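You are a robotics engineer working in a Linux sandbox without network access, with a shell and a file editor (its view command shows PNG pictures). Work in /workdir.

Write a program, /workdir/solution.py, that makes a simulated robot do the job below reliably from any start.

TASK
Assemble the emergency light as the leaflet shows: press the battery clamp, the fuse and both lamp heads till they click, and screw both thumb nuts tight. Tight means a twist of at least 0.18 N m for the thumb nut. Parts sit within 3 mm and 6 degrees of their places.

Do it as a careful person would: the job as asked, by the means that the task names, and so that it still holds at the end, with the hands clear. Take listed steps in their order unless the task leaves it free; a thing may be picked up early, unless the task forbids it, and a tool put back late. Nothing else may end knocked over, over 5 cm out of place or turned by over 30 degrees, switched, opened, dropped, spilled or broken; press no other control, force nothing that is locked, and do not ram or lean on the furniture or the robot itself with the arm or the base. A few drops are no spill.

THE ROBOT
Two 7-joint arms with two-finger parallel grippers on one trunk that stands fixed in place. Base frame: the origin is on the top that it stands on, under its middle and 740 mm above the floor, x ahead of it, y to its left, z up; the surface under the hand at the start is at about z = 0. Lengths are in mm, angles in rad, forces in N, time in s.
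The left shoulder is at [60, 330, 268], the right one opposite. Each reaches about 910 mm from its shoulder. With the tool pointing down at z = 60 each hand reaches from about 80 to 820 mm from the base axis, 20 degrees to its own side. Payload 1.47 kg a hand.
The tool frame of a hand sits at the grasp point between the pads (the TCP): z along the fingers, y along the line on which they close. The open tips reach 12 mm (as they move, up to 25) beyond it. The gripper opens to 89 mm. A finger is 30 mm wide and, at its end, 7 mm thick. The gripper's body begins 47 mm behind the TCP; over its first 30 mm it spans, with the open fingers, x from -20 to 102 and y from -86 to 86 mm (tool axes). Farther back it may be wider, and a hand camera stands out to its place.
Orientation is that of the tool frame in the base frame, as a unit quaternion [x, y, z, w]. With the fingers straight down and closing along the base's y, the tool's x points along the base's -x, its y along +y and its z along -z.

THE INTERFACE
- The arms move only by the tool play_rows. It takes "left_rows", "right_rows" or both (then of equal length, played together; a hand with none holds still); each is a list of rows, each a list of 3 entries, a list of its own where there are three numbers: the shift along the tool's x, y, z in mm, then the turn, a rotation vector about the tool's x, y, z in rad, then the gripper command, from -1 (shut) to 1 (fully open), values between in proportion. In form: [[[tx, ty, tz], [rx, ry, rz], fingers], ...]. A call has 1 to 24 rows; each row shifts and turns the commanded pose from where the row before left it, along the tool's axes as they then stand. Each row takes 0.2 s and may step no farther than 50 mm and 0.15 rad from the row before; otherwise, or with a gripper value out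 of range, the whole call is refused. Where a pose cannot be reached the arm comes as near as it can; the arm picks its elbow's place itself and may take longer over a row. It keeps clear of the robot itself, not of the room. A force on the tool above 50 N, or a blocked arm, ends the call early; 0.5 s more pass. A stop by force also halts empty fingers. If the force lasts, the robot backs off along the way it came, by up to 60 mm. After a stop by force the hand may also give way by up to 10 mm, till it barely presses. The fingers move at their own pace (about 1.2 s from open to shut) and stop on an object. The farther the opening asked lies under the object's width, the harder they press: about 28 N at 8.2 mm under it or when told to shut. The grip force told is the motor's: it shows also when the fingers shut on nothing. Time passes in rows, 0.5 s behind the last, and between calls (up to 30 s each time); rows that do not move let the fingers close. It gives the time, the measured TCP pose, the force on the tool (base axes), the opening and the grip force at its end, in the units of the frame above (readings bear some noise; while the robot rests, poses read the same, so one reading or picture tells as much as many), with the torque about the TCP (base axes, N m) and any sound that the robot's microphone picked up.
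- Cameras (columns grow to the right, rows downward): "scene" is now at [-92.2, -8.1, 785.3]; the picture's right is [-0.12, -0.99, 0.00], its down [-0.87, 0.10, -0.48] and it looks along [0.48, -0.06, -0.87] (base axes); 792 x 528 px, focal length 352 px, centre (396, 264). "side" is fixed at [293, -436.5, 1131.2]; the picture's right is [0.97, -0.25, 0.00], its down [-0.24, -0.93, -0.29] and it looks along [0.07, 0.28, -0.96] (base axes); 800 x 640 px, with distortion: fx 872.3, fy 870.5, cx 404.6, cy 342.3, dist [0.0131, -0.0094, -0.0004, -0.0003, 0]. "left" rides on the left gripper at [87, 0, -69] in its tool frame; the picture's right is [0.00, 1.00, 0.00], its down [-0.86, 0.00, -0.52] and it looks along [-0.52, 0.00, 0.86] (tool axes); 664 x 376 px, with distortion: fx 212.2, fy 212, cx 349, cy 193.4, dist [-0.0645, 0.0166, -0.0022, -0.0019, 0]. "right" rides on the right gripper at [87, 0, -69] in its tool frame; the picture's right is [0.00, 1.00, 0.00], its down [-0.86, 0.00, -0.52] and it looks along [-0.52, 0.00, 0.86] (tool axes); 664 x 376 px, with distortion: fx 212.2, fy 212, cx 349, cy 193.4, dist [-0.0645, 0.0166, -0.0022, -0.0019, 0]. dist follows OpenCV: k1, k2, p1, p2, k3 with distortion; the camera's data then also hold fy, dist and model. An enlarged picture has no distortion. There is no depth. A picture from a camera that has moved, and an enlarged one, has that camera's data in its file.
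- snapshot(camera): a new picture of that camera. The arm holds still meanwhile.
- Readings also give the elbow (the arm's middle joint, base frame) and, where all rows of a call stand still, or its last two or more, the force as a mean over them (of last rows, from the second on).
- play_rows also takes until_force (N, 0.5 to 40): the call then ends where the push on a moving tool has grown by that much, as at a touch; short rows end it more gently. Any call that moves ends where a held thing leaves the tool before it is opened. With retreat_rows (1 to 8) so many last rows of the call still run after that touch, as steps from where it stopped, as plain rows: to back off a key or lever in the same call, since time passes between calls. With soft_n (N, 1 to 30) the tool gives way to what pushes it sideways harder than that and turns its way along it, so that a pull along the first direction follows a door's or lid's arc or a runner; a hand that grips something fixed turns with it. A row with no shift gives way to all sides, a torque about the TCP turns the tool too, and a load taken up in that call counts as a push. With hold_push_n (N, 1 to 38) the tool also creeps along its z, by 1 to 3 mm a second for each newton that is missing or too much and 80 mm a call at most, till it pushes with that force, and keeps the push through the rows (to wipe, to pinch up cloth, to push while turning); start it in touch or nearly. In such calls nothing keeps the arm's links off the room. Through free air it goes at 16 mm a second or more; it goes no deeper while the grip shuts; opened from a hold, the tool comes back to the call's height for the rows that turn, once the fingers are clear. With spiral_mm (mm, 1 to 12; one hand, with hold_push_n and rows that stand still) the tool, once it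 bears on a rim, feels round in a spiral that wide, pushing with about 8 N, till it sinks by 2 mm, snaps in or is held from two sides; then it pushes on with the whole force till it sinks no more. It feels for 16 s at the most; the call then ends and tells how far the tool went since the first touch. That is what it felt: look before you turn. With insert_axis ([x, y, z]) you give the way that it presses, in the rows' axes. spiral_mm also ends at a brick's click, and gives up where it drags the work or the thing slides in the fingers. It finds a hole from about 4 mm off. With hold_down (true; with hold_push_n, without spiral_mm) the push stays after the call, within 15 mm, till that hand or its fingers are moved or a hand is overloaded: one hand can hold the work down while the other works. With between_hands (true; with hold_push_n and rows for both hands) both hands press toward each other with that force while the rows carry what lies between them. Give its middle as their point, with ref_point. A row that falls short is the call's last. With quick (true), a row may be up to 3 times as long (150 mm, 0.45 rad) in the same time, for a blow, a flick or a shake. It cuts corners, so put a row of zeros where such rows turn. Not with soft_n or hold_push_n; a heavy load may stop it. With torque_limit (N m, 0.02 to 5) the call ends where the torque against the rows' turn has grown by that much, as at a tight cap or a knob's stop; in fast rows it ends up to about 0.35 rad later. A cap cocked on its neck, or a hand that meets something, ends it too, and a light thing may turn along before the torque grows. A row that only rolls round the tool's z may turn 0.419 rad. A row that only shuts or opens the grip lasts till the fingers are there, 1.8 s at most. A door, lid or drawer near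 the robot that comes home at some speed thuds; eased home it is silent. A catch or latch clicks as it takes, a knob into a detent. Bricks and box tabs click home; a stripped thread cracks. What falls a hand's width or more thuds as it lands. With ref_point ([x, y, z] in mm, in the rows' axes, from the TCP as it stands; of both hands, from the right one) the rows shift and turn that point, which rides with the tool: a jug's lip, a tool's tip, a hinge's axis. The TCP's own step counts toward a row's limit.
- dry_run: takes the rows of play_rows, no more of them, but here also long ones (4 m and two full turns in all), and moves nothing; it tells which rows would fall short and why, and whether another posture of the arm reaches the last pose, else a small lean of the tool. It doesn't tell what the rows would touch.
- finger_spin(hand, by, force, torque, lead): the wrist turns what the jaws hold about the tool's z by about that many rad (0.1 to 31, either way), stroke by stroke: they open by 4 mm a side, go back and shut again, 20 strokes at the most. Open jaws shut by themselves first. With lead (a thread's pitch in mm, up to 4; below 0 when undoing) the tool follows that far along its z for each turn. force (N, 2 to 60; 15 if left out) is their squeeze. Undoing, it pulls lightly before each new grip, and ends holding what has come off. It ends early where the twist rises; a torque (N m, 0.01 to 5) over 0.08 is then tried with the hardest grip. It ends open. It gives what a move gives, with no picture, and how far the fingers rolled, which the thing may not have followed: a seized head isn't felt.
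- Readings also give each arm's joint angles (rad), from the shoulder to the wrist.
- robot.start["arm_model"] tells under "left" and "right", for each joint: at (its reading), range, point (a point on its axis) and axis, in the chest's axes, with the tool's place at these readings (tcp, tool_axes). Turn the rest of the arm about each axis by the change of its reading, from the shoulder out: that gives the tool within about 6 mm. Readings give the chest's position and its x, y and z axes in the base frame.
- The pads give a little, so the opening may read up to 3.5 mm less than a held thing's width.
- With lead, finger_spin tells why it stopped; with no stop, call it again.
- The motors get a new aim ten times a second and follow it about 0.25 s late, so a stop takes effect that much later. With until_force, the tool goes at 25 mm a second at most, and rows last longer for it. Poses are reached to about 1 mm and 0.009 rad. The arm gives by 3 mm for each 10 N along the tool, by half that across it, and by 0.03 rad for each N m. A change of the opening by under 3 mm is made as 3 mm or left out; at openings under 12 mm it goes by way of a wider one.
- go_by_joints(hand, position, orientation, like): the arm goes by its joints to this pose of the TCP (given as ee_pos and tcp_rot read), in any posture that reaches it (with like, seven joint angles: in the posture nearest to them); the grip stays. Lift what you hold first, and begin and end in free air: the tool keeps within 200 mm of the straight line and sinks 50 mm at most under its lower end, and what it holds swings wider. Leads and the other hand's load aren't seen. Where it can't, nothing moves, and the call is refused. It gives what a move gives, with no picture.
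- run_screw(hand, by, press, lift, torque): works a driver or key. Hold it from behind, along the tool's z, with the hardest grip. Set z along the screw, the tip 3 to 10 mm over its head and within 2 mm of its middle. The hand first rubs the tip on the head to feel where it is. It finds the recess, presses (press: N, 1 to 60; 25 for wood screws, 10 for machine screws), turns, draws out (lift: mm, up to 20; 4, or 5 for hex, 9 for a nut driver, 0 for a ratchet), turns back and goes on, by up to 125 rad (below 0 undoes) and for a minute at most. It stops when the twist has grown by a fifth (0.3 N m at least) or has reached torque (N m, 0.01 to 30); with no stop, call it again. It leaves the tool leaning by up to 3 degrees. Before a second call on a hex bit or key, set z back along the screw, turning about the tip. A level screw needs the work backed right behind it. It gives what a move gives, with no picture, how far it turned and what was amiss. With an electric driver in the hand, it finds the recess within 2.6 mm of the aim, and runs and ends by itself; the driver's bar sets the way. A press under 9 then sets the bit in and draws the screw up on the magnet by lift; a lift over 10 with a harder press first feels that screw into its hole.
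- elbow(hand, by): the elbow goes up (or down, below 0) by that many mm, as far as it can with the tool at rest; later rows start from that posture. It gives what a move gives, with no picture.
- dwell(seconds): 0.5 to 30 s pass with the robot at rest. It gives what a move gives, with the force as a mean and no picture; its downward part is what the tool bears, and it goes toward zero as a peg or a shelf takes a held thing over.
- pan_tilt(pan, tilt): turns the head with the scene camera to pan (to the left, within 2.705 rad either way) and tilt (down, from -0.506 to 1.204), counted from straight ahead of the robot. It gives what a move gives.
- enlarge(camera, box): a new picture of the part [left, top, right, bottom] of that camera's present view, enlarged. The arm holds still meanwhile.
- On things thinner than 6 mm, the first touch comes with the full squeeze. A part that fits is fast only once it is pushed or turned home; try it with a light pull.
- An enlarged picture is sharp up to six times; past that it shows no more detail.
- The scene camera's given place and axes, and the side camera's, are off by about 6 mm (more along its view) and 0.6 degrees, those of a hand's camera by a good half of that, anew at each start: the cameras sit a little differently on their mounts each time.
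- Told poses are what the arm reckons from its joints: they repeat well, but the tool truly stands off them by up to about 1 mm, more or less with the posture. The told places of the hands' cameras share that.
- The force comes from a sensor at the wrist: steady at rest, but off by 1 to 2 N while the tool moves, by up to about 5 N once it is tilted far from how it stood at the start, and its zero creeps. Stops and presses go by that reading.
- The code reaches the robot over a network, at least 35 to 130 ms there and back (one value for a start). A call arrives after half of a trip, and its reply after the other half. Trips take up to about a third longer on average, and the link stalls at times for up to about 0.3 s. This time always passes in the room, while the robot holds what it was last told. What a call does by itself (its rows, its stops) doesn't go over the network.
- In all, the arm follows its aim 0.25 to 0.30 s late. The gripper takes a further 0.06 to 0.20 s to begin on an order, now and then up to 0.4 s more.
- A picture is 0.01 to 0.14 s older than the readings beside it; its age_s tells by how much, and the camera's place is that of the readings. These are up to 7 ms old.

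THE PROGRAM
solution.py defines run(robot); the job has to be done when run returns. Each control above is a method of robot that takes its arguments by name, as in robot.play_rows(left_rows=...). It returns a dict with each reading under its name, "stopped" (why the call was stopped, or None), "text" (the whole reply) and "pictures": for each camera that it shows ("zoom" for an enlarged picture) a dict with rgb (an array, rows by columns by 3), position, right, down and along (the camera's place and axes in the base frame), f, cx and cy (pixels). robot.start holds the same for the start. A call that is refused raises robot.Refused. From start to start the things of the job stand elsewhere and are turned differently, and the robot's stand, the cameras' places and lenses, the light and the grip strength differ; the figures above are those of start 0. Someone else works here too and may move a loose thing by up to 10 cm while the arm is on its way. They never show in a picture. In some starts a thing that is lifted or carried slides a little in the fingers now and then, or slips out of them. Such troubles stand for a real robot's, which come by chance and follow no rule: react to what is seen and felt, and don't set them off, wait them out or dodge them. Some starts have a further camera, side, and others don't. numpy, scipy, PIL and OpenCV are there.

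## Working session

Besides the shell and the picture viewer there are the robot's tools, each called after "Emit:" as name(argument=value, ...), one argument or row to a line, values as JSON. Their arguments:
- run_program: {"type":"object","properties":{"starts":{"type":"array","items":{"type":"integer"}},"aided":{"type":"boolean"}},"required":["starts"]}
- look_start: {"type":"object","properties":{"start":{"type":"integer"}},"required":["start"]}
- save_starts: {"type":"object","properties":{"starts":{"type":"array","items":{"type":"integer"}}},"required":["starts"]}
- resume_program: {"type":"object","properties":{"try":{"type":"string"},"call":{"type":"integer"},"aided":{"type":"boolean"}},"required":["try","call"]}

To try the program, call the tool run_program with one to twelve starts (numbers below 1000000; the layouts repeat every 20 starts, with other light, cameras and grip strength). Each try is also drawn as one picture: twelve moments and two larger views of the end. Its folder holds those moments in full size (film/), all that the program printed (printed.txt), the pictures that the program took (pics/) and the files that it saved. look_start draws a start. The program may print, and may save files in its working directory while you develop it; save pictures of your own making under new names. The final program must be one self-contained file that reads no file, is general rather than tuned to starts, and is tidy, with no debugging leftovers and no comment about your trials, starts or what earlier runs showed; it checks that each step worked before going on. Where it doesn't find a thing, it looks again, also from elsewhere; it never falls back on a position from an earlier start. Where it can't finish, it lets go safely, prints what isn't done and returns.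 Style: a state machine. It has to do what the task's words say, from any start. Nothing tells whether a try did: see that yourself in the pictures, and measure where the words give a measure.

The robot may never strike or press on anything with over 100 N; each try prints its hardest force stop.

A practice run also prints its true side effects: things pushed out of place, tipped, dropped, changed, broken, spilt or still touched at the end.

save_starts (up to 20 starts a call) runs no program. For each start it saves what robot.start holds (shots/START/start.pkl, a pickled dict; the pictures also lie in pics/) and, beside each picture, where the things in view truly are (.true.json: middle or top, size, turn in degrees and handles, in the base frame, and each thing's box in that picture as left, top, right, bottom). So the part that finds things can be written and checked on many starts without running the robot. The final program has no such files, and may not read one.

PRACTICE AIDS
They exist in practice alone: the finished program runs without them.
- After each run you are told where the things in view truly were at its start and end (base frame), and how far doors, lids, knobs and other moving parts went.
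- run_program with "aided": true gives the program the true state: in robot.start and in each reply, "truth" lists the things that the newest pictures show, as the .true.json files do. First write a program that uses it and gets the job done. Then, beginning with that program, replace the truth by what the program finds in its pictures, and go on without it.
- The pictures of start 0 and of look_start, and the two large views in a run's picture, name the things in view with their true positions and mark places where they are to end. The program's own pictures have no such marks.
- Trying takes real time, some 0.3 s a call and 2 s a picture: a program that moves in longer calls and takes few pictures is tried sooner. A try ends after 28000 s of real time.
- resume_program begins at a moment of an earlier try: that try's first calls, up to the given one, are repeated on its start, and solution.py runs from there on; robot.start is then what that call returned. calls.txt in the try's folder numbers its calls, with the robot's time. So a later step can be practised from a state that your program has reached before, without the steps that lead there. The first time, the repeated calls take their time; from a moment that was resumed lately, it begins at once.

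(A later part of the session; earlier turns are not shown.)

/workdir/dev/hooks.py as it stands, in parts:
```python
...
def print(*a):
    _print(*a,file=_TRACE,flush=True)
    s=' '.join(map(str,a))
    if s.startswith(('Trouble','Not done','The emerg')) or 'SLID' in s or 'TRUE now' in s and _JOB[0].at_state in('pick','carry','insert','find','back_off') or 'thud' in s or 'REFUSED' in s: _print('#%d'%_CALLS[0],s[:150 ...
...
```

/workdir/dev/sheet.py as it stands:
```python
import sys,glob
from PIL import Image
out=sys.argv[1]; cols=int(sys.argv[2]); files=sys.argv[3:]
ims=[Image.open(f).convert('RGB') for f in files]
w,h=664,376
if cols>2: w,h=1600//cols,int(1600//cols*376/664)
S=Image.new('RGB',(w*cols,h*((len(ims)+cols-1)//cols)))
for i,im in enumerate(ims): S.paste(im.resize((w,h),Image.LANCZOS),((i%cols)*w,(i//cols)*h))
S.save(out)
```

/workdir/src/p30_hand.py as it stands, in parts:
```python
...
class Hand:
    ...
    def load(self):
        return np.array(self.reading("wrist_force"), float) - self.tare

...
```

```bash
cd /workdir && cat src/p40_job.py
```

```text
# ---------------------------------------------------------------- the job

CLEAR = 105.0           # a carried part's foot stays this high, over everything on the table
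FREE = 150.0            # an empty hand moves about at this height or more
NUT_TORQUE, NUT_PITCH = 0.27, 1.0
FINGER_PRESS = 44.0
TROUBLES_A_STEP = 10
LEANS = (0.0, 0.3, 0.45, 0.6)
NUDGES = ((0, 0), (0, 0), (0, 0.9), (0, -0.9), (1.0, 0), (-1.0, 0))
TABLE = (130, 680, -560, 560)
PARKS = {"right": pointing_down(300, -440, 300, -math.pi / 2), "left": pointing_down(300, 440, 300, math.pi)}
LOOKOUTS = (("right", 360, -290), ("right", 380, -20), ("left", 380, 280), ("right", 330, -360))


def step(thing, seat, way, push, fastening=None):
    """seat: where the part ends in the housing's frame; way: how far above that it first meets the others;
    push: how hard it may be pushed in while it is held."""
    return SimpleNamespace(thing=thing, seat=np.array(seat, float), way=way, push=push, fastening=fastening)


LEAFLET = (
    step(BATTERY, (-40, 0, 6), 16, 12),
    step(CLAMP, (-40, 0, 21.6), 29, 28, "click"),
    step(BOARD, (41, 0, 12), 8, 9),
    step(FUSE, (41, -16, 17.7), 7, 28, "click"),
    step(PLUNGER, (0, 0, 18), 12, 4),
    step(COVER, (0, 0, 24), 18, 12),
    step(NUT, (-STUD_X, 0, 59), 15, 5, "screw"),
    step(NUT, (STUD_X, 0, 59), 15, 5, "screw"),
    step(LAMP, (-SOCKET_X, 0, 24.7), 15.5, 24, "click"),
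    step(LAMP, (SOCKET_X, 0, 24.7), 15.5, 24, "click"),
)


def grip_on(thing, flip=0.0, lean=0.0):
    """The tool's pose in the thing's frame. With a lean, the tips' lower corners go no deeper for it."""
    lift = max(0.0, 11 * math.sin(lean) - 6 * (1 - math.cos(lean)) - 1.5)
    pads = pointing_down(0, thing.grip_y, thing.top - thing.depth + 6 + lift, flip, lean)
    return pads @ pose((0, 0, 6 - tip_reach(thing.width)))


def upright(T):
    return flat(*T[:3, 3], yaw_of(T))


def outline(thing, T):
    return corners(T, min(thing.box[0], 200), thing.box[1], 0, thing.top)


class Job:
    """The state machine. Each state is a method that gives the next state."""

    def __init__(self, robot):
        self.robot, latest = robot, dict(robot.start)
        self.hands = {side: Hand(robot, side, latest) for side in ("right", "left")}
        self.hand = self.hands["right"]
        self.todo, self.placed = list(LEAFLET), Shape()
        self.housing, self.housing_sure = None, False
        self.part = self.grip = self.held = None
        self.begin_step()

    def run(self):
        state = self.find_housing
        while state:
            try:
                state = state()
            except (Trouble, self.robot.Refused) as trouble:
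                print("Trouble in %s: %s" % (state.__name__, trouble))
                self.troubles += 1
                if state == self.give_up:
                    break
                state = self.back_off if self.troubles <= TROUBLES_A_STEP else self.give_up
        for left in self.todo:
            print("Not done:", left.thing.name)

    # -------- helpers

    def begin_step(self):
        self.troubles = self.misfits = self.presses = self.lookout = 0
        self.fastened, self.seat_turn, self.guesses = False, 0.0, []

    @property
    def step(self):
        return self.todo[0]

    @property
    def thing(self):
        return self.step.thing

    @property
    def seat(self):
        return flat(*apply(self.housing, self.step.seat), yaw_of(self.housing) + self.seat_turn)

    @property
    def goal(self):
        """The tool's pose with the held part in its seat."""
        return self.seat @ inv(self.held)

    def assembly(self):
        """The housing with the parts that are in it, as one kind of thing."""
        whole = SimpleNamespace(**vars(HOUSING))
        whole.shape = Shape().include(HOUSING.shape).include(self.placed, weight=0.5)
        return whole

    def park(self, hand):
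        if np.linalg.norm(hand.aim[:3, 3] - PARKS[hand.side][:3, 3]) > 5:
            hand.rise(FREE)
            hand.travel(PARKS[hand.side])

    def use(self, hand):
        for other in self.hands.values():
            if other is not hand:
                self.park(other)
        self.hand = hand
        return hand

    def holding(self):
        return self.held is not None and abs(self.hand.gap - self.thing.width) < 3.5

    def check_hold(self):
        if not self.holding():
            raise Trouble("the %s is not in the fingers" % self.thing.name)

    def release(self):
        self.hand.set_gap(max(12.5, self.thing.width + 9))
        self.held = None

    def look(self, points, margin):
        view = self.hand.look(points, margin)
        if self.held is not None:
            view.blockers.append((self.thing.whole, view.tool @ self.held))
        return view

    def sight_part(self, slack):
        """A close look at the part where it is believed to stand, to within `slack` mm."""
        thing, T = self.thing, self.part
        view = self.look(outline(thing, T), slack + 7)
        view.blockers.append((self.assembly().shape, self.housing))
        turn, top = min(0.25, 3 * slack / thing.size) if thing.turns else 0, T @ pose((0, 0, thing.top))
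        found = fit([view], thing.shape, T, top, (1, 1, 0.5, 0.01, 0.01, turn / 5))
        if slack > 2 or found.share < 0.6:
            found = locate(view, thing.shape, T, top, (slack, slack, 0, 0, 0, turn),
                           (20, 20, 0.5, 0.01, 0.01, 2 * turn), thing.size)
        if found.share < 0.55 or colour_at(view, thing, found.T) < 0.4:
            raise Trouble("the %s is not where it was seen" % thing.name)
        self.part = flat(*found.T[:2, 3], T[2, 3], yaw_of(found.T))

    def sight_held(self, view):
        """Measure how the part sits in the fingers, where it may have slid."""
        thing, T = self.thing, view.tool @ self.held
        view.blockers = view.blockers[:1] + [(self.assembly().shape, self.housing)]
        pads = flat(*apply(view.tool, (0, 0, tip_reach(thing.width) - 8)), heading(view.tool))
        found = fit([view], thing.whole, T, pads, (0.5, 0.5, 1.0, 0.01, 0.02, 0.01))
        if found.share < 0.45:
            slid = locate(view, thing.whole, T, pads, (5, 0, 14, 0, min(0.3, 30 / thing.size), 0),
                          (3, 0.5, 10, 0.01, 0.3, 0.01), max(thing.size, thing.top))
            found = slid if slid.share > found.share + 0.08 else found
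        if found.share < 0.45:
            raise Trouble("cannot see how the %s sits in the fingers" % thing.name)
        self.held = inv(view.tool) @ found.T
        view.blockers[1] = (thing.whole, found.T)

    def sight_housing(self, view):
        """Measure the housing anew, exactly around the present seat."""
        T, frame = flat(*self.housing[:2, 3], 0, yaw_of(self.housing)), self.seat
        for slack in (4, 40):
            found = locate(view, self.assembly().shape, T, frame, (slack, slack, 0, 0, 0, slack / 300),
                           (slack, slack, 0.4, 0.002, 0.002, slack / 200), 200)
            if found.share > 0.6:
                view.blockers.append((self.placed, found.T))
                self.housing = fit([view], HOUSING.shape, found.T, frame, (0.7, 0.7, 0.2, 0.001, 0.001, 0.002)).T
                view.blockers.pop()
                return
        self.housing_sure = False
        raise Trouble("the housing is not where it was seen")

    def choose_grip(self):
        """The hand, grip and ways round that have both the part and its seat well within reach."""
        thing, self.seat_turn = self.thing, 0.0
        part = self.part if thing.turns else flat(*self.part[:3, 3])
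        turns = {0: np.arange(4) * math.pi / 2, 1: (0.0,), 2: (0.0, math.pi)}[thing.turns]

        def best(hand, T, grip, turns):
            other = PARKS["left" if hand.side == "right" else "right"]
            ways = []
            for turn in turns:
                tool = T @ flat(0, 0, 0, turn) @ grip
                cost = 0.3 * abs(wrap(heading(tool) + 2.0)) + max(0.0, hand.arm.reach(tool) - 600) / 50
                if hand.arm.reach(tool) < 725 and np.linalg.norm(tool[:2, 3] - other[:2, 3]) > 220:
                    ways.append((cost, turn, tool))
            for cost, turn, tool in sorted(ways, key=lambda way: way[0]):
                if all(hand.arm.solve(raised(tool, up), 1) is not None for up in (0, CLEAR - T[2, 3])):
                    return cost, turn
            return math.inf, 0.0

        for lean in LEANS:
            plans = []
            for hand, flip in itertools.product(self.hands.values(), (0.0, math.pi) if thing.turns == 1 else (0.0,)):
                grip = grip_on(thing, flip, lean)
                pick, place = best(hand, part, grip, turns), best(hand, self.seat, grip, turns[::2] if not thing.turns else turns)
                plans.append((pick[0] + place[0] + 0.5 * (hand.side == "left"), hand, grip, pick[1], place[1]))
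            cost, hand, self.grip, turn, self.seat_turn = min(plans, key=lambda plan: plan[0])
            if cost < math.inf:
                self.part = part @ flat(0, 0, 0, turn)
                return hand
        raise Trouble("no hand reaches both the %s and its seat" % thing.name)

    def scene_view(self):
        for hand in self.hands.values():
            self.park(hand)
        return View(self.robot.snapshot(camera="scene")["pictures"]["scene"])

    def next_view(self, thing):
        """A wide view, each time from another place, and the part of the table that it shows."""
        lookouts = ((None,) if thing.size > 100 else ()) + LOOKOUTS
        lookout = lookouts[self.lookout % len(lookouts)]
        self.lookout += 1
        if lookout is None:
            return self.scene_view(), TABLE
        side, x, y = lookout
        holder = self.hand
        hand = self.use(self.hands[side])
        hand.rise(FREE)
        hand.travel(pointing_down(x, y - 60, 300, -math.pi / 2, 0.3))
        view = hand.look(corners(flat(x, y, 0), 380, 360, 0, 0))
        self.hand = holder if self.held is not None else hand
        return view, (x - 200, x + 200, y - 190, y + 190)

    # -------- states

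    def find_housing(self):
        view, region = self.next_view(HOUSING)
        score, T = spot(view, self.assembly(), np.eye(4), region)[0]
        if score < 0.4:
            raise Trouble("the housing does not show")
        if self.housing is not None and abs(wrap(yaw_of(T) - yaw_of(self.housing))) > math.pi / 2 and self.placed.rows:
            T = T @ flat(0, 0, 0, math.pi)
        self.housing, self.housing_sure = T, True
        return self.resume

    def resume(self):
        if not self.housing_sure:
            return self.find_housing
        if any(hand.correction is None for hand in self.hands.values()):
            return self.calibrate_camera
        if not self.todo:
            return self.finish
        return self.carry if self.holding() else self.find

    def calibrate_camera(self):
        """Look at the empty housing from all round, which tells where the hand's camera truly sits."""
        hand = self.use(self.hands["left" if self.hands["left"].correction is None else "right"])
        sense = 1 if hand.side == "right" else -1
        along = wrap(yaw_of(self.housing) + math.pi / 2, math.pi)
        H, views, poses = self.housing, [], []
        self.housing_sure = False
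        for turns, shift, z in ((1, 0, 150), (2, 0, 150), (3, 0, 150), (3, 60, 130), (3, -70, 180)):
            spot_on = flat(*H[:2, 3], 0, along) @ pose((0, sense * shift, 20))
            T = pointing_down(*spot_on[:2, 3], z, along + sense * turns * math.pi / 2)
            hand.move(T) if views else hand.travel(T)
            view = hand.look(spot_on[:3, 3], 75)
            spans = (18, 18, 13, 0, 0, 0.02) if views else (45, 45, 13, 0, 0, 0.08)
            found = locate(view, HOUSING.shape, H, spot_on, spans, (20, 20, 10, 0.02, 0.02, 0.1), 200)
            if found.share < 0.5:
                raise Trouble("the housing is not where it was seen")
            H = H if views else flat(*found.T[:2, 3], 0, yaw_of(found.T))
            views.append(view)
            poses.append(found.T)
        correction, H, share = calibrate(views, poses)
        if share < 0.85:
            raise Trouble("the views of the housing do not agree")
        hand.correction, self.housing, self.housing_sure = correction, H, True
        self.begin_step()
        return self.resume

    def find(self):
        thing = self.thing
        if not self.guesses:
            view, region = self.next_view(thing)
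            guesses = spot(view, thing, flat(0, 0, thing.floor), region)
            view.blockers = [(self.assembly().shape, self.housing)]
            guesses.sort(key=lambda guess: np.linalg.norm(guess[1][:2, 3] - self.seat[:2, 3]) / 1000 - guess[0])
            self.guesses = [T for score, T in guesses if score > 0.42 and not view.blocked(T[None, :3, 3])[0]]
            self.lookout -= bool(self.guesses) and self.troubles % 3 != 2
        if not self.guesses:
            raise Trouble("the %s does not show" % thing.name)
        self.part = self.guesses.pop(0)
        return self.pick

    def pick(self):
        thing = self.thing
        hand = self.use(self.choose_grip())
        hand.rise(FREE)
        hand.travel(raised(self.part @ self.grip, CLEAR - self.part[2, 3]))
        hand.set_gap(thing.width + 13)
        self.sight_part(35 if thing.size > 100 else 8)
        over = thing.depth + 10
        hand.move(raised(self.part @ self.grip, CLEAR - self.part[2, 3]))
        hand.creep(raised(self.part @ self.grip, over))
        self.sight_part(2)
        hand.move(raised(self.part @ self.grip, over - 4), 3.0)
        hand.creep(self.part @ self.grip)
        hand.set_gap(0)
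        missed = (inv(hand.pose) @ self.part @ self.grip)[:3, 3]
        self.held = pose(missed * (1, 0, 1)) @ inv(self.grip)
        self.check_hold()
        self.guesses, self.lookout, self.fastened = [], 0, False
        return self.carry

    def carry(self):
        thing, hand = self.thing, self.use(self.hand)
        hand.rise(hand.aim[2, 3] + CLEAR - (hand.aim @ self.held)[2, 3])
        self.check_hold()
        aside = pose()
        if thing is COVER:
            toward = unit(self.housing[:3, 1]) * -np.sign(self.housing[0, 1])
            aside = pose(130 * toward)
        hand.travel(aside @ raised(self.goal, CLEAR - self.seat[2, 3]))
        self.check_hold()
        self.sight_held(self.look(outline(thing, hand.pose @ self.held), 14))
        self.sight_housing(self.look(corners(self.seat, 220 if thing is COVER else 130, 100, -10, 10), 0))
        hand.move(raised(self.goal, CLEAR - self.seat[2, 3]))
        return self.insert

    def insert(self):
        thing, hand, way = self.thing, self.hand, self.step.way
        hand.creep(raised(self.goal, way + 10))
        self.check_hold()
        view = self.look(np.r_[outline(thing, hand.pose @ self.held), outline(thing, self.seat)], 22)
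        self.sight_held(view)
        if thing is not COVER:
            self.sight_housing(view)
        nudge = self.housing[:3, :2] @ NUDGES[self.misfits % len(NUDGES)]
        goal, clicks = pose(nudge) @ self.goal, hand.clicks
        hand.creep(raised(goal, way + 5))
        fastening = self.step.fastening
        near = 9.0 if fastening else 3.0
        short = hand.press(goal, 2.5, self.step.push, near)
        self.fastened = fastening is None or (fastening == "click" and hand.clicks > clicks)
        self.check_hold()
        if short > near and hand.clicks == clicks:
            self.misfits += 1
            raise Trouble("the %s stops %.1f mm short" % (thing.name, short))
        self.release()
        self.rest_height = max(0.0, short)
        return self.check if self.fastened else self.screw if fastening == "screw" else self.press_home

    def press_home(self):
        """Press on the part's top with shut fingers."""
        thing, hand = self.thing, self.hand
        self.presses += 1
        spot_on = apply(self.seat, (40 if thing is COVER else 0, thing.grip_y, thing.top + tip_reach(0)))
        home = pointing_down(*spot_on, heading(hand.aim))
        hand.rise(home[2, 3] + self.rest_height + 12)
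        hand.set_gap(0)
        hand.move(raised(home, self.rest_height + 8), 6.0)
        clicks, clicking = hand.clicks, self.step.fastening == "click"
        hand.press(home, 4, FINGER_PRESS if clicking else 2 * self.step.push, 12)
        self.fastened = self.fastened or hand.clicks > clicks
        hand.rise(home[2, 3] + 14)
        hand.set_gap(thing.width + 30)
        return self.check

    def screw(self):
        hand, height = self.hand, self.rest_height
        x, y, z = (self.seat @ grip_on(NUT))[:3, 3]
        for _ in range(7):
            hand.move(pointing_down(x, y, z + max(1.0, height), heading(hand.aim)), 4.0)
            stopped = hand.call("finger_spin", hand=hand.side, by=31, force=15, torque=NUT_TORQUE, lead=NUT_PITCH)
            hand.aim, hand.fingers = hand.pose, 2 * hand.gap / OPEN_GAP - 1
            height = min(height, hand.aim[2, 3] - z)
            if stopped and "twist" in stopped:
                self.fastened = True
                break
        return self.check

    def check(self):
        """Look at the part from two heights and see that it sits in its place."""
        thing, hand = self.thing, self.hand
        views = []
        for height in (25, 90):
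            hand.rise(self.seat[2, 3] + thing.top + tip_reach(hand.gap) + height - 15)
            views.append(self.look(outline(thing, self.seat), 12 if height < 50 else 45))
        views[1].blockers.append((thing.shape, self.seat))
        self.sight_housing(views[1])
        views[1].blockers.pop()
        for view in views:
            view.blockers.append((self.assembly().shape, self.housing))
        seat, turn = self.seat, 0.1 if thing.turns else 0
        starts = [seat] + search(views[1], thing.shape, seat, seat, (5, 5, 0, 0, 0, 0), thing.size)
        found = max((fit(views, thing.shape, seat, seat, (4, 4, 4, 0.04, 0.04, turn), start, reaches)
                     for start in starts for reaches in ((4, 3), (12, 8, 5, 3))), key=lambda f: f.share)
        if found.share < 0.5:
            raise Trouble("the %s does not show in its seat" % thing.name)
        off = inv(seat) @ found.T
        middle = apply(off, (0, 0, thing.top / 2)) - (0, 0, thing.top / 2)
        aside, self.rest_height = np.linalg.norm(middle[:2]), max(0.0, middle[2])
        if aside < 2.3 and abs(middle[2]) < 2.0 and np.linalg.norm(rotvec(off)) < 0.08 and self.fastened:
            print("The %s is in place." % thing.name)
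            self.placed.include(thing.shape, self.step.seat)
            self.todo.pop(0)
            self.begin_step()
            return self.resume
        if aside < 2.3 and self.presses < 2 and thing not in (NUT, PLUNGER):
            return self.press_home
        self.guesses, self.presses = [upright(found.T)], 0
        raise Trouble("the %s is not home" % thing.name)

    def back_off(self):
        """After a trouble: get clear, with the part if it is still held."""
        hand = self.hand
        if not self.holding():
            self.held = None
            if hand.aim[2, 3] < FREE and hand.fingers < 0 and hand.gap > 3:
                hand.set_gap(hand.gap + 8)
            hand.rise(FREE)
        return self.resume

    def finish(self):
        for hand in self.hands.values():
            self.park(hand)
        if not self.todo:
            print("The emergency light is assembled.")

    def give_up(self):
        """Put a held part back where it came from, and get the hands clear."""
        hand = self.hand
        if self.holding():
            back = self.part @ inv(self.held)
            hand.rise(hand.aim[2, 3] + CLEAR - (hand.aim @ self.held)[2, 3])
            hand.travel(raised(back, CLEAR - self.part[2, 3]))
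            hand.play(hand.line(raised(back, -2), 3.0), until_force=4)
            self.release()
        return self.finish()


def run(robot):
    Job(robot).run()
```

```bash
cd /workdir && cat dev/hooks.py dev/ed.py dev/brief.sh; ls dev runs; cat dev/lib.py
```

```text
# ======== development hooks (not part of the final program)
import pickle as _pickle, json as _json, time as _time, sys as _sys
from PIL import Image as _Image
np.set_printoptions(suppress=True, linewidth=200)
_BEST=[0]; _N=[0]; _CALLS=[0]; _JOB=[None]
_TRACE=open('trace.txt','w'); _print=print
def print(*a):
    _print(*a,file=_TRACE,flush=True)
    s=' '.join(map(str,a))
    if s.startswith(('Trouble','Not done','The emerg')) or 'SLID' in s or 'TRUE now' in s and _JOB[0].at_state in('pick','carry','insert','find','back_off') or 'thud' in s or 'REFUSED' in s: _print('#%d'%_CALLS[0],s[:150])
def fmt(T): return '%s r%s'%(T[:3,3].round(2).tolist(),rotvec(T).round(3).tolist())
def dump(tag,view,items=()):
    _N[0]+=1
    im=(255*(view.rgb/255.)**0.75).astype(np.uint8).copy()
    for sh,T in items:
        e=view.edges(sh,T); d,s=view.find_edges(e.uv,e.normal,4)
        for u,dd,ss in zip(e.uv,d,s):
            cv2.circle(im,(int(u[0]*16),int(u[1]*16)),14,(0,255,0) if (abs(dd)<1.6 and ss>2.5) else (255,0,255),-1,cv2.LINE_AA,4)
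    name='d%03d_%s'%(_N[0],tag.replace(' ','-'))
    cv2.putText(im,name,(4,14),0,0.5,(255,255,0),1)
    _Image.fromarray(im).save(name+'.jpg',quality=85)
    meta=dict(T=view.T,told=view.told,tool=getattr(view,'tool',None),items=[T for _,T in items],call=_CALLS[0],gap=_JOB[0].hand.gap)
    _pickle.dump(meta,open(name+'.pkl','wb'))
    return name[:4]
_TRUTH=[None]; _WHERE={}
def note_truth():
    j=_JOB[0]
    if j is None: return
    tr=_TRUTH[0]; tr=tr['things'] if isinstance(tr,dict) else tr
    if j.held is not None and j.todo:
        mine=j.hand.pose@j.held; c=apply(mine,(0,0,j.thing.top/2))
        t=min(tr,key=lambda t:np.linalg.norm(np.array(t['centre'])-c)+(0 if j.thing.name.split()[-1] in t['name'] else 500))
        d=j.hand.pose[:3,:3].T@(np.array(t['centre'])-c)
        print('  TRUE held',t['name'],'off(tool)',d.round(1).tolist(),'tilt',t['tilt'],'SLID' if np.abs(d).max()>2.2 or t['tilt']>2 else '')
    for t in tr:
        old=_WHERE.setdefault(t['name'],[]); c=np.array(t['centre'])
        if not any(np.linalg.norm(c-o)<3 for o in old):
            if len(old)>=(2 if t['name'] in('thumb nut','lamp head') else 1) and not (j.held is not None and j.thing.name.split()[-1] in t['name']): print('  TRUE now',t['name'],t['centre'],'yaw',t['yaw'],'tilt',t['tilt'])
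            old.append(c)
class Spy:
    def __init__(s,robot): s._r=robot; s.start=robot.start; s.Refused=robot.Refused; s.log=open('log.jsonl','w')
    def __getattr__(s,name):
        f=getattr(s._r,name)
        def call(**kw):
            _CALLS[0]+=1
            try: r=f(**kw)
            except s._r.Refused as e:
                print('   #%d %s REFUSED %s'%(_CALLS[0],name,e)); raise
            extra=[l for l in r['text'].split('\n') if not l.startswith(('time_s','left_','right_','chest','head pan','right joints allow','left joints allow','stops so far'))]
            s.log.write(_json.dumps(dict(n=_CALLS[0],name=name,kw=kw,r={k:v for k,v in r.items() if k not in('pictures','text')},extra=extra),default=str)+'\n'); s.log.flush()
            if r.get('truth') and name in('enlarge','snapshot'): _TRUTH[0]=r['truth']; note_truth()
            if name in ('enlarge','snapshot','dry_run','pan_tilt'):
                if 'heard' in r['text']: print('   #%d'%_CALLS[0],name,extra)
                return r
            h=kw.get('hand') or ('left' if 'left_rows' in kw else 'right')
            opts={k:(round(v,2) if isinstance(v,float) else v) for k,v in kw.items() if k not in ('left_rows','right_rows','position','orientation','like','hand')}
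            extra=' | '.join(extra).replace("the force on the tool changed by as much as was asked; the commanded pose now lies on the row's line, as far along as the tool got",'TOUCH')
            who=_sys._getframe(3).f_code.co_name
            print('   #%d t%.0f %s %s/%s%s p%s F%s gap %s/%s %s'%(_CALLS[0],r['time_s'],h[0],name.replace('play_rows','rows'),who,opts or '',r[h+'_ee_pos'],r[h+'_wrist_force'],r[h+'_finger_gap'],r[h+'_gripper_force'],extra))
            return r
        return call
def _wrap_fn(name):
    f=globals()[name]
    def g(*a,**k):
        t=_time.process_time(); r=f(*a,**k); who=_sys._getframe(1).f_code.co_name
        if name=='spot':
            print('  spot',a[1].name,[(round(s,2),T[:3,3].round().tolist(),round(yaw_of(T),2)) for s,T in r],dump('spot '+a[1].name,a[0],[(a[1].shape,T) for s,T in r[:2]]),'%.1fs'%(_time.process_time()-t))
        elif name=='calibrate': print('  calibrate',fmt(r[0]),fmt(r[1]),round(r[2],3))
        elif who=='<genexpr>' and _sys._getframe(2).f_code.co_name=='check':
            if r.share>_BEST[0]: _BEST[:]=[r.share]; print('  fit/check d',fmt(inv(a[3])@r.T),'share %.2f n%d'%(r.share,r.count),dump('check '+_JOB[0].todo[0].thing.name,a[0][0],[(a[1],r.T)]))
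        elif who!='<genexpr>' or _sys._getframe(2).f_code.co_name!='locate':
            v=a[0][-1] if name=='fit' else a[0]
            print('  %s/%s'%(name,who),'d',fmt(inv(a[3])@r.T@inv(a[2])@a[3]),'at',r.T[:3,3].round(1).tolist(),'share %.2f n%d'%(r.share,r.count),dump(who.strip('<>')+' '+_JOB[0].todo[0].thing.name,v,[(a[1],r.T)]),'%.1fs'%(_time.process_time()-t))
        return r
    globals()[name]=g
for _n in ('spot','fit','locate','calibrate'): _wrap_fn(_n)
def _wrap_state(name):
    f=getattr(Job,name)
    def g(self):
        self.at_state=name; _BEST[0]=0; print('==',name,self.todo[0].thing.name if self.todo else '','#%d'%_CALLS[0]); 
        _pickle.dump({k:v for k,v in vars(self).items() if isinstance(v,(np.ndarray,int,float,bool,type(None)))}|dict(left=len(self.todo),side=self.hand.side,state=name,hands={s:(h.correction,h.aim,h.fingers) for s,h in self.hands.items()}),open('state%04d.pkl'%_CALLS[0],'wb'))
        return f(self)
    g.__name__=name; setattr(Job,name,g)
for _n in STATES if 'STATES' in globals() else ('find_housing','calibrate_camera','find','pick','carry','insert','press_home','screw','check','back_off','finish','give_up'): _wrap_state(_n)
def run(robot):
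    job=Job(Spy(robot)); _JOB[0]=job
    job.run()
def sub(f,a,b):
    f=f if '/' in f else [x for x in __import__('glob').glob('src/p*.py') if f in x][0]
    s=open(f).read(); assert s.count(a)==1,(f,a[:60],s.count(a)); open(f,'w').write(s.replace(a,b))
def between(f,a,b,new):
    f=f if '/' in f else [x for x in __import__('glob').glob('src/p*.py') if f in x][0]
    s=open(f).read(); i=s.index(a); j=s.index(b,i) if b else len(s); open(f,'w').write(s[:i]+new+s[j:])
#!/bin/bash
# brief.sh run... : troubles, clicks, truth notes
for r in "$@"; do echo "#### $r"; grep -E 'Trouble|SLID|heard|REFUSED|Not done|assembled|finger_spin|Traceback|Error|stopped' $r/trace.txt | grep -v TOUCH | cut -c1-${W:-210}; done
dev:
adjust.py
base.py
brief.sh
cam.py
ed.py
exp1.py
geo_house.py
geo_parts.py
hooks.py
lib.py
shares.py
sheet.py
t_mount.py
t_reach.py
t_spot.py
t_track.py
tri1.py

runs:
002_start2
003_start6
004_start0
005_start6
006_start0
006_start6
007_start0
007_start1
007_start3
007_start6
008_start0
008_start2
008_start3
008_start4
008_start5
008_start7
008_start8
008_start9
import glob,os,json,pickle
from PIL import Image
_root=os.path.dirname(os.path.dirname(os.path.abspath(__file__)))
for _f in sorted(glob.glob(_root+'/src/p*.py')):
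    exec(compile(open(_f).read(),_f,'exec'))
def loadpic(path):
    c=json.load(open(path.replace('.png','.json')))
    c['rgb']=np.array(Image.open(path).convert('RGB')); return c
def sheet(ims,cols,path):
    h=max(i.shape[0] for i in ims); w=max(i.shape[1] for i in ims)
    rows=(len(ims)+cols-1)//cols
    W=np.zeros((rows*h,cols*w,3),np.uint8)
    for k,i in enumerate(ims): W[(k//cols)*h:(k//cols)*h+i.shape[0],(k%cols)*w:(k%cols)*w+i.shape[1]]=i
    Image.fromarray(W).save(path)
def overlay(v,items,reach=4,gamma=0.75):
    im=(255*(v.rgb/255.)**gamma).astype(np.uint8).copy()
    for sh,T in items:
        e=v.edges(sh,T); d,s=v.find_edges(e.uv,e.normal,reach)
        for u,dd,ss in zip(e.uv,d,s):
            col=(0,255,0) if (abs(dd)<1.5 and ss>2.5) else (255,0,255)
            cv2.circle(im,(int(u[0]*16),int(u[1]*16)),14,col,-1,cv2.LINE_AA,4)
    return im
def dview(run,tag):
    """View behind a dump of a run, with the poses drawn in it."""
    f=glob.glob('%s/%s/%s*.pkl'%(_root,run,tag))[0]; m=pickle.load(open(f,'rb'))
    j=np.array(Image.open(f[:-4]+'.jpg').convert('L').resize((83,47)),float); best=None
    for p in sorted(glob.glob('%s/%s/pics/*_zoom.json'%(_root,run))):
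        c=json.load(open(p))
        if np.abs(np.array(c['position'])-m['told'][:3,3]).max()<3 and np.abs(np.array(c['along'])-m['told'][:3,2]).max()<1e-3:
            v=View(loadpic(p[:-5]+'.png')); g=np.array(Image.fromarray((255*(v.rgb/255.)**.75).astype(np.uint8)).convert('L').resize((83,47)),float)
            d=np.abs(g-j).mean()
            if best is None or d<best[0]: best=(d,v)
    v=best[1]; v.told=m['told']; v.T=m['T']; v.tool=m['tool']; return v,m['items']
```

```bash
cd /workdir && awk '/== insert fuse/,/== find test/' runs/008_start5/trace.txt | cut -c1-230 | head -90
```

```text
== insert fuse #214
   #215 t309 r rows/move{'until_force': 5} p[484.9, 17.6, 69.9] F[0.5, 0.0, 0.0] gap 5.1/27.0 
  TRUE held blade fuse off(tool) [-0.1, 1.1, -0.6] tilt 0 
  fit/sight_held d [-0.01, 0.1, -0.02] r[0.003, 0.001, -0.003] at [484.1, 23.2, 35.1] share 0.95 n86 d064 0.0s
  locate/sight_housing d [-0.18, 0.12, -0.12] r[-0.0, 0.0, -0.001] at [495.3, 65.9, -0.1] share 0.93 n328 d065 0.3s
  fit/sight_housing d [0.15, 0.07, -0.01] r[-0.0, 0.0, 0.0] at [495.4, 65.8, -0.1] share 0.91 n92 d066 0.0s
   #217 t311 r rows/move{'until_force': 5} p[485.0, 17.6, 65.2] F[0.5, 0.4, 0.0] gap 5.1/26.7 
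   #218 t312 r rows/press p[485.0, 17.7, 63.3] F[0.7, 0.4, -0.1] gap 5.1/26.6 
   #219 t313 r rows/press p[484.9, 17.5, 62.1] F[0.7, -0.1, -0.4] gap 5.1/27.1 
   #220 t314 r rows/press p[485.0, 17.7, 60.0] F[0.6, 0.2, 0.1] gap 5.1/26.6 
   #221 t314 r rows/press p[485.1, 17.8, 59.6] F[0.5, 0.0, 1.1] gap 5.1/27.1 
   #222 t315 r rows/press p[485.0, 17.7, 59.1] F[-0.4, -0.4, 3.3] gap 5.1/26.6 
   #223 t316 r rows/press p[484.7, 17.3, 58.8] F[1.1, 1.2, 4.5] gap 5.1/26.4 
   #224 t317 r rows/press p[484.6, 17.3, 58.6] F[1.3, 0.8, 5.5] gap 5.1/26.3 
   #225 t318 r rows/press p[484.7, 17.4, 57.8] F[0.2, 1.6, 8.1] gap 5.1/26.1 
   #226 t319 r rows/press p[484.6, 17.4, 57.7] F[0.5, 1.3, 9.6] gap 5.1/26.6 
   #227 t320 r rows/press p[484.7, 17.4, 57.4] F[-1.0, 0.2, 13.4] gap 5.1/27.0 
   #228 t321 r rows/press p[484.6, 16.9, 57.3] F[-0.2, 1.3, 15.5] gap 5.1/26.1 
   #229 t322 r rows/press p[484.5, 16.9, 57.0] F[-0.1, 0.9, 18.3] gap 5.1/26.5 
   #230 t323 r rows/press p[484.6, 17.1, 55.9] F[-1.0, 0.2, 20.9] gap 5.1/26.6 
   #231 t324 r rows/press p[484.5, 17.1, 55.7] F[-1.4, -0.6, 23.5] gap 5.1/27.0 
   #232 t324 r rows/press p[484.5, 17.1, 55.4] F[-1.6, -1.2, 25.1] gap 5.1/26.4 
   #233 t325 r rows/press p[484.4, 17.0, 55.4] F[-0.5, -0.9, 24.7] gap 5.1/26.3 
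   #234 t326 r rows/press p[484.2, 17.0, 55.4] F[-1.4, -1.4, 26.4] gap 5.1/26.8 
   #235 t327 r rows/press p[484.2, 17.0, 55.2] F[-0.2, -1.7, 27.2] gap 5.1/26.5 
   #236 t329 r rows/press p[484.5, 17.4, 55.3] F[1.8, 2.8, -1.3] gap 5.1/26.7 
   #237 t330 r rows/set_gap p[483.9, 16.6, 56.1] F[-0.9, -0.2, 0.5] gap 13.5/0.1 
== press_home fuse #237
   #238 t332 r rows/move p[484.6, 16.6, 78.2] F[0.4, 0.2, 0.0] gap 14.0/0.0 
   #239 t333 r rows/set_gap p[484.6, 16.6, 78.1] F[0.5, 0.2, 0.0] gap 0.0/23.1 
   #240 t335 r rows/move p[484.3, 23.0, 73.7] F[0.2, -0.1, 0.1] gap 0.0/22.8 
   #241 t336 r rows/press p[483.9, 23.3, 72.7] F[0.3, 0.3, 0.0] gap 0.0/22.2 
   #242 t337 r rows/press p[484.4, 23.3, 70.6] F[0.2, 0.2, -0.2] gap 0.0/22.3 
   #243 t338 r rows/press p[484.2, 23.3, 69.8] F[0.3, 0.1, 0.2] gap 0.0/22.4 
   #244 t339 r rows/press p[484.4, 23.3, 68.5] F[0.4, 0.2, -0.1] gap 0.0/22.4 
   #245 t340 r rows/press p[484.4, 23.3, 66.5] F[0.7, 0.2, 0.1] gap 0.0/22.2 
   #246 t340 r rows/press p[484.4, 23.0, 65.5] F[0.4, 0.2, 0.2] gap 0.0/22.0 
   #247 t341 r rows/press p[484.7, 23.2, 65.4] F[0.7, -0.5, 3.0] gap 0.0/21.9 
   #248 t342 r rows/press p[483.0, 22.6, 65.4] F[1.3, 0.4, 4.1] gap 0.0/22.0 
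   #249 t343 r rows/press p[483.2, 22.6, 65.3] F[-1.0, -0.5, 8.1] gap 0.0/21.7 
   #250 t344 r rows/press p[483.3, 22.5, 65.2] F[-0.4, 0.0, 10.5] gap 0.0/22.1 
   #251 t345 r rows/press p[483.3, 22.5, 65.2] F[-0.7, -0.8, 13.6] gap 0.0/21.9 
   #252 t346 r rows/press p[483.8, 22.9, 65.0] F[-0.4, -1.6, 16.5] gap 0.0/22.2 
   #253 t346 r rows/press p[483.8, 22.8, 65.0] F[0.5, -0.3, 16.5] gap 0.0/22.1 
   #254 t347 r rows/press p[483.9, 22.7, 64.9] F[0.4, -0.1, 20.4] gap 0.0/21.6 
   #255 t348 r rows/press p[483.6, 22.6, 64.9] F[1.0, -0.2, 22.0] gap 0.0/22.0 
   #256 t349 r rows/press p[483.8, 22.6, 64.8] F[0.0, -1.5, 25.1] gap 0.0/22.1 
   #257 t350 r rows/press p[484.0, 22.5, 64.7] F[0.2, -1.0, 27.5] gap 0.0/21.8 
   #258 t351 r rows/press p[482.6, 22.4, 60.3] F[1.5, 0.7, 23.9] gap 0.0/21.7 heard: snap
   #259 t352 r rows/press p[482.5, 22.6, 61.2] F[0.7, 0.1, 1.5] gap 0.0/22.1 
   #260 t354 r rows/move p[482.9, 22.0, 77.1] F[0.4, 0.0, -0.1] gap 0.0/22.4 
   #261 t356 r rows/set_gap p[482.9, 22.1, 77.1] F[0.3, 0.1, -0.1] gap 34.8/0.0 
== check fuse #261
  TRUE now blade fuse [484.0, 23.0, 26.0] yaw 97.0 tilt 2
   #263 t358 r rows/move p[482.5, 22.1, 101.4] F[0.5, 0.1, -0.3] gap 34.8/0.0 
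   #264 t360 r rows/move p[482.6, 22.1, 138.8] F[0.4, 0.1, -0.2] gap 34.8/0.0 
  locate/sight_housing d [0.94, 0.03, 0.08] r[0.0, -0.0, 0.0] at [495.5, 64.9, 0.1] share 0.86 n621 d067 0.2s
  fit/sight_housing d [-0.35, 0.04, -0.0] r[0.0, -0.0, -0.0] at [495.6, 65.2, 0.1] share 0.94 n237 d068 0.0s
  fit/check d [-0.62, -0.27, 0.1] r[0.012, 0.012, -0.042] share 0.62 n215 d069
  fit/check d [0.31, -0.4, -2.08] r[0.008, 0.014, -0.022] share 0.86 n158 d070
== press_home fuse #265
   #266 t362 r rows/set_gap p[482.5, 22.1, 138.4] F[0.8, -0.1, 0.0] gap 0.0/22.6 
   #267 t366 r rows/move p[484.0, 22.5, 71.3] F[0.6, 0.1, -0.2] gap 0.0/22.4 
   #268 t366 r rows/press p[484.1, 22.3, 69.5] F[0.4, 0.5, -0.1] gap 0.0/22.7 
   #269 t367 r rows/press p[483.9, 22.4, 68.3] F[0.4, 0.3, 0.0] gap 0.0/22.6 
   #270 t368 r rows/press p[484.0, 22.8, 67.0] F[0.2, 0.2, 0.0] gap 0.0/22.7 
   #271 t369 r rows/press p[484.3, 22.5, 64.9] F[0.3, 0.0, 0.1] gap 0.0/23.1 
   #272 t370 r rows/press p[484.5, 22.6, 63.9] F[0.3, 0.5, 0.1] gap 0.0/23.6 
   #273 t371 r rows/press p[484.4, 22.4, 62.7] F[0.5, 0.2, 0.0] gap 0.0/23.3 
   #274 t372 r rows/press p[484.7, 22.6, 61.0] F[0.3, -0.2, 0.6] gap 0.0/22.8 
   #275 t373 r rows/press p[484.9, 23.5, 60.8] F[0.9, -0.7, 2.2] gap 0.0/21.6 
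   #276 t373 r rows/press p[483.2, 22.9, 60.9] F[2.3, 1.4, 4.0] gap 0.0/22.2 
   #277 t374 r rows/press p[483.3, 22.9, 60.7] F[1.3, 1.3, 6.0] gap 0.0/21.8 
   #278 t375 r rows/press p[483.3, 22.8, 60.7] F[1.5, 2.1, 8.2] gap 0.0/21.9 
   #279 t376 r rows/press p[483.3, 22.8, 60.6] F[0.1, 0.5, 12.0] gap 0.0/21.9 
   #280 t377 r rows/press p[483.5, 22.8, 60.5] F[-1.2, 1.0, 14.6] gap 0.0/21.8 
   #281 t378 r rows/press p[483.5, 22.8, 60.5] F[-1.2, 0.0, 18.1] gap 0.0/21.6 
   #282 t379 r rows/press p[483.6, 22.7, 60.4] F[-0.7, 0.8, 20.2] gap 0.0/21.7 
   #283 t380 r rows/press p[484.1, 22.8, 60.2] F[-2.0, -0.4, 23.7] gap 0.0/21.9 
   #284 t380 r rows/press p[483.9, 22.7, 60.1] F[-1.2, 0.0, 25.8] gap 0.0/22.2 
   #285 t381 r rows/press p[483.6, 22.6, 59.9] F[-1.5, -0.6, 28.5] gap 0.0/22.4 
   #286 t382 r rows/press p[483.4, 22.4, 59.6] F[-1.2, -0.9, 30.1] gap 0.0/22.1 
   #287 t383 r rows/press p[483.3, 22.3, 59.4] F[-0.7, 0.3, 32.6] gap 0.0/22.0 
   #288 t384 r rows/press p[483.4, 22.4, 59.1] F[-1.8, -0.8, 36.1] gap 0.0/21.5 
   #289 t385 r rows/press p[483.2, 22.4, 59.1] F[-0.6, -1.2, 38.6] gap 0.0/21.9 
   #290 t386 r rows/press p[483.2, 22.3, 58.9] F[-1.0, -0.6, 39.5] gap 0.0/22.2 
   #291 t387 r rows/press p[483.1, 22.3, 58.8] F[-0.3, -0.9, 40.5] gap 0.0/22.1 
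   #292 t388 r rows/press p[483.1, 22.3, 58.6] F[-1.2, -1.7, 42.7] gap 0.0/22.0 
   #293 t388 r rows/press p[483.2, 22.2, 57.7] F[-0.4, -2.2, 42.9] gap 0.0/21.6 
   #294 t390 r rows/press p[482.8, 22.2, 58.1] F[0.8, 0.9, 1.6] gap 0.0/22.8 
```

```bash
cd /workdir && awk '/== find fuse/,0' runs/008_start0/trace.txt | cut -c1-230 | head -60; python3 - <<'E'
import json
t=json.load(open('shots/0/pics/000_scene.true.json')) if __import__('os').path.exists('shots/0/pics/000_scene.true.json') else None
print(t)
E
ls shots/0 shots/0/pics
```

```text
== find fuse #187
   #188 t256 r rows/move p[466.2, 4.2, 150.7] F[0.3, -0.4, 0.0] gap 29.2/0.0 
   #189 t258 r go_by_joints/next_view p[359.9, -350.1, 300.5] F[0.3, 0.2, 0.0] gap 29.2/0.1 
   #190 t259 r rows/travel p[360.1, -349.7, 300.2] F[0.6, 0.2, 0.0] gap 29.2/0.3 
  spot fuse [(0.68, [239.0, -355.0, 4.0], 1.4), (0.48, [331.0, -180.0, 4.0], 3.0), (0.48, [308.0, -178.0, 4.0], 3.0)] d055 0.2s
== pick fuse #191
   #192 t262 r go_by_joints/pick p[236.5, -364.7, 139.6] F[0.6, -0.4, 0.0] gap 29.2/0.1 
   #193 t263 r rows/travel p[237.3, -365.3, 139.8] F[0.5, -0.5, -0.1] gap 29.2/0.1 
   #194 t264 r rows/set_gap p[237.3, -365.3, 139.9] F[0.5, -0.3, 0.1] gap 18.1/0.0 
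  fit/sight_part d [0.39, -0.56, 0.05] r[0.005, 0.001, 0.073] at [238.5, -355.3, 4.1] share 1.00 n74 d056 0.0s
  locate/sight_part d [0.4, -0.56, 0.05] r[0.006, 0.001, 0.083] at [238.5, -355.3, 4.0] share 1.00 n74 d057 0.2s
   #196 t265 r rows/move p[237.4, -365.3, 140.1] F[0.4, -0.2, 0.2] gap 18.1/0.0 
   #197 t270 r rows/move{'until_force': 5} p[237.4, -366.1, 58.8] F[0.4, -0.2, 0.4] gap 18.1/0.1 
  fit/sight_part d [0.24, 0.09, 0.03] r[0.0, -0.0, 0.002] at [238.6, -355.5, 4.0] share 0.83 n74 d058 0.0s
   #199 t272 r rows/move p[237.4, -366.1, 54.8] F[0.3, -0.3, 0.0] gap 18.1/0.0 
   #200 t274 r rows/move{'until_force': 5} p[237.4, -366.2, 38.7] F[0.4, 0.2, 0.1] gap 18.1/0.0 
   #201 t275 r rows/set_gap p[237.4, -366.2, 38.7] F[0.3, -0.1, 0.3] gap 8.8/28.1 
Trouble in pick: the fuse is not in the fingers
== back_off fuse #201
   #202 t276 r rows/set_gap p[237.4, -366.2, 38.7] F[0.3, 0.0, -0.1] gap 17.2/0.0 
   #203 t278 r rows/move p[237.4, -366.3, 62.7] F[0.3, -0.3, -0.1] gap 17.2/0.0 
   #204 t280 r rows/move p[237.7, -366.6, 149.5] F[-0.1, -0.2, -0.3] gap 17.2/0.0 
== find fuse #204
== pick fuse #204
   #205 t285 r go_by_joints/pick p[331.0, -180.2, 140.0] F[0.2, -0.4, 0.1] gap 17.2/0.0 
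   #206 t286 r rows/travel p[331.1, -180.2, 140.2] F[0.4, -0.4, 0.0] gap 17.2/0.0 
   #207 t287 r rows/set_gap p[331.1, -180.2, 140.2] F[0.1, -0.3, 0.1] gap 17.2/0.1 
  fit/sight_part d [-0.06, -0.13, -0.01] r[0.0, 0.0, 0.005] at [331.1, -179.9, 4.0] share 0.05 n123 d059 0.0s
  locate/sight_part d [1.94, -3.77, 0.02] r[0.001, -0.0, 0.064] at [329.6, -176.0, 4.0] share 0.13 n123 d060 0.2s
Trouble in pick: the fuse is not where it was seen
== back_off fuse #208
   #209 t288 r rows/set_gap p[331.1, -180.2, 140.2] F[0.4, -0.1, 0.1] gap 25.2/0.1 
   #210 t290 r rows/move p[331.2, -179.9, 150.2] F[0.2, -0.4, 0.0] gap 25.2/0.0 
== find fuse #210
== pick fuse #210
   #211 t291 r go_by_joints/pick p[307.8, -177.7, 139.2] F[0.0, -0.5, 0.1] gap 25.2/0.0 
   #212 t292 r rows/travel p[308.2, -177.6, 139.6] F[0.2, -0.5, 0.4] gap 25.2/0.1 
   #213 t293 r rows/set_gap p[308.2, -177.6, 139.5] F[0.3, -0.4, -0.1] gap 18.1/0.0 
  fit/sight_part d [0.09, -0.05, 0.01] r[0.0, -0.0, -0.006] at [307.9, -177.9, 4.0] share 0.06 n123 d061 0.0s
  locate/sight_part d [-9.14, -4.46, 0.01] r[0.0, -0.0, 0.059] at [317.7, -174.9, 4.0] share 0.10 n123 d062 0.3s
Trouble in pick: the fuse is not where it was seen
== back_off fuse #214
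   #215 t294 r rows/set_gap p[308.2, -177.6, 139.4] F[0.2, -0.4, 0.4] gap 26.0/0.0 
   #216 t296 r rows/move p[308.3, -177.7, 150.0] F[0.2, -0.3, 0.1] gap 26.0/0.1 
== find fuse #216
   #217 t300 r go_by_joints/next_view p[360.2, -349.9, 300.4] F[0.3, -0.2, 0.0] gap 26.0/0.0 
   #218 t301 r rows/travel p[360.1, -349.7, 300.3] F[0.1, -0.3, 0.1] gap 26.0/0.1 
  spot fuse [(0.69, [238.0, -355.0, 4.0], 1.4), (0.51, [236.0, -172.0, 4.0], 0.0), (0.51, [259.0, -174.0, 4.0], 0.0)] d063 0.2s
== pick fuse #219
   #220 t304 r go_by_joints/pick p[236.0, -365.4, 139.4] F[0.4, 0.0, -0.1] gap 26.0/0.1 
   #221 t304 r rows/travel p[236.4, -365.6, 139.9] F[0.5, 0.1, 0.2] gap 26.0/0.0 
   #222 t306 r rows/set_gap p[236.5, -365.6, 139.9] F[0.6, 0.0, 0.1] gap 18.1/0.0 
  fit/sight_part d [0.25, 0.36, 0.02] r[-0.0, 0.001, 0.027] at [238.3, -355.3, 4.0] share 0.74 n74 d064 0.0s
  locate/sight_part d [0.25, 0.66, 0.05] r[-0.0, 0.001, 0.083] at [238.6, -355.3, 4.1] share 1.00 n74 d065 0.2s
   #224 t307 r rows/move p[237.1, -365.6, 140.3] F[0.3, -0.4, -0.1] gap 18.1/0.1 
   #225 t312 r rows/move{'until_force': 5} p[237.4, -366.2, 58.9] F[0.4, -0.3, 0.0] gap 18.1/0.1 
  fit/sight_part d [0.2, 0.08, 0.05] r[0.0, 0.001, 0.004] at [238.7, -355.5, 4.0] share 0.85 n74 d066 0.0s
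   #227 t314 r rows/move p[237.5, -366.3, 55.3] F[0.4, 0.0, 0.0] gap 18.1/0.0 
   #228 t316 r rows/move{'until_force': 5} p[238.0, -365.9, 38.4] F[0.3, -0.4, 0.0] gap 18.1/0.1 
   #229 t317 r rows/set_gap p[238.0, -365.9, 38.4] F[0.5, -0.2, -0.2] gap 8.8/28.0 
{'time_s': 0.0, 'things': [{'name': 'emergency light housing', 'centre': [453.0, 46.0, 37.0], 'size': [310.0, 90.0, 74.0], 'yaw': -90.0, 'tilt': 0, 'foot_top_z': [0.0, 74.0], 'box': [291, 204, 412, 250]}, {'name': 'backup battery', 'centre': [317.0, -316.0, 26.0], 'size': [56.0, 24.0, 44.0], 'yaw': -95.0, 'tilt': 0, 'foot_top_z': [4.0, 48.0]}, {'name': 'charger board', 'centre': [325.0, -227.0, 18.0], 'size': [56.0, 50.0, 28.0], 'yaw': -95.0, 'tilt': 0, 'foot_top_z': [4.0, 32.0], 'box': [450, 246, 474, 268]}, {'name': 'test plunger', 'centre': [389.0, -393.0, 29.0], 'size': [12.0, 12.0, 48.0], 'yaw': -95.0, 'tilt': 0, 'foot_top_z': [5.0, 53.0]}, {'name': 'light cover', 'centre': [348.0, 282.0, 18.0], 'size': [317.0, 97.0, 35.0], 'yaw': 1.0, 'tilt': 0, 'foot_top_z': [0.0, 35.0], 'box': [235, 220, 281, 338]}, {'name': 'battery clamp', 'centre': [311.0, -393.0, 20.0], 'size': [16.0, 33.0, 32.0], 'yaw': -95.0, 'tilt': 0, 'foot_top_z': [4.0, 36.0]}, {'name': 'blade fuse', 'centre': [238.0, -355.0, 14.0], 'size': [19.0, 5.0, 20.0], 'yaw': -95.0, 'tilt': 0, 'foot_top_z': [4.0, 25.0]}, {'name': 'thumb nut', 'centre': [251.0, -210.0, 11.0], 'size': [26.0, 26.0, 14.0], 'yaw': -95.0, 'tilt': 0, 'foot_top_z': [4.0, 18.0], 'box': [457, 278, 468, 289]}, {'name': 'lamp head', 'centre': [403.0, -228.0, 33.0], 'size': [52.0, 52.0, 57.0], 'yaw': -95.0, 'tilt': 0, 'foot_top_z': [4.0, 61.0], 'box': [448, 212, 470, 233]}, {'name': 'thumb nut', 'centre': [245.0, -280.0, 11.0], 'size': [26.0, 26.0, 14.0], 'yaw': -95.0, 'tilt': 0, 'foot_top_z':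 [4.0, 18.0], 'box': [486, 277, 496, 288]}, {'name': 'lamp head', 'centre': [396.0, -313.0, 33.0], 'size': [52.0, 52.0, 57.0], 'yaw': -95.0, 'tilt': 0, 'foot_top_z': [4.0, 61.0]}, {'name': 'light parts tray', 'centre': [323.0, -302.0, 10.0], 'size': [260.0, 240.0, 19.0], 'yaw': -95.0, 'tilt': 0, 'foot_top_z': [0.0, 19.0], 'box': [436, 217, 510, 301]}, {'name': 'emergency light leaflet', 'centre': [585.0, -344.0, 133.0], 'size': [420.0, 193.0, 265.0], 'yaw': -90.0, 'tilt': 0, 'foot_top_z': [0.0, 265.0], 'box': [406, 75, 585, 212]}]}
shots/0:
pics
start.pkl

shots/0/pics:
000_left.json
000_left.png
000_left.true.json
000_right.json
000_right.png
000_right.true.json
000_scene.json
000_scene.png
000_scene.true.json
000_side.json
000_side.png
000_side.true.json
```

```bash
cd /workdir && python3 dev/sheet.py tmp/s.jpg 2 runs/008_start0/d055*.jpg runs/008_start0/d056*.jpg runs/008_start0/d058*.jpg runs/008_start5/d064*.jpg && cat dev/t_reach.py | head -40
```

```text
exec(open('dev/lib.py').read().replace('__file__',"'/workdir/dev/lib.py'"))
import glob
def truth(n):
    out={}
    for f in glob.glob('shots/%d/pics/*.true.json'%n):
        for t in json.load(open(f))['things']:
            out.setdefault(t['name'],{})[tuple(t['centre'])]=t
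    return {k:list(v.values()) for k,v in out.items()}
if __name__=='__main__':
  for n in range(20):
    t=truth(n); h=t['emergency light housing'][0]; tr=t['light parts tray'][0]; lf=t['emergency light leaflet'][0]
    H=flat(*h['centre'][:2],0,np.radians(h['yaw'])); Tr=flat(*tr['centre'][:2],0,np.radians(tr['yaw']))
    d=lambda p,s:int(np.hypot(p[0]-60,p[1]-330*s))
    lamps=[x['centre'] for x in t.get('lamp head',[])]
    print(n,'R->Lsock',d(apply(H,(-128,0,0)),-1),'R->Lstud',d(apply(H,(-82,0,0)),-1),'L->Rsock',d(apply(H,(128,0,0)),1),'L->lamps',[d(p,1) for p in lamps],'lamps in tray',[apply(inv(Tr),p)[:2].round().tolist() for p in lamps],'leaf',lf['centre'],lf['size'],lf['yaw'],lf['tilt'],'tray',tr['centre'][:2],tr['size'])
```

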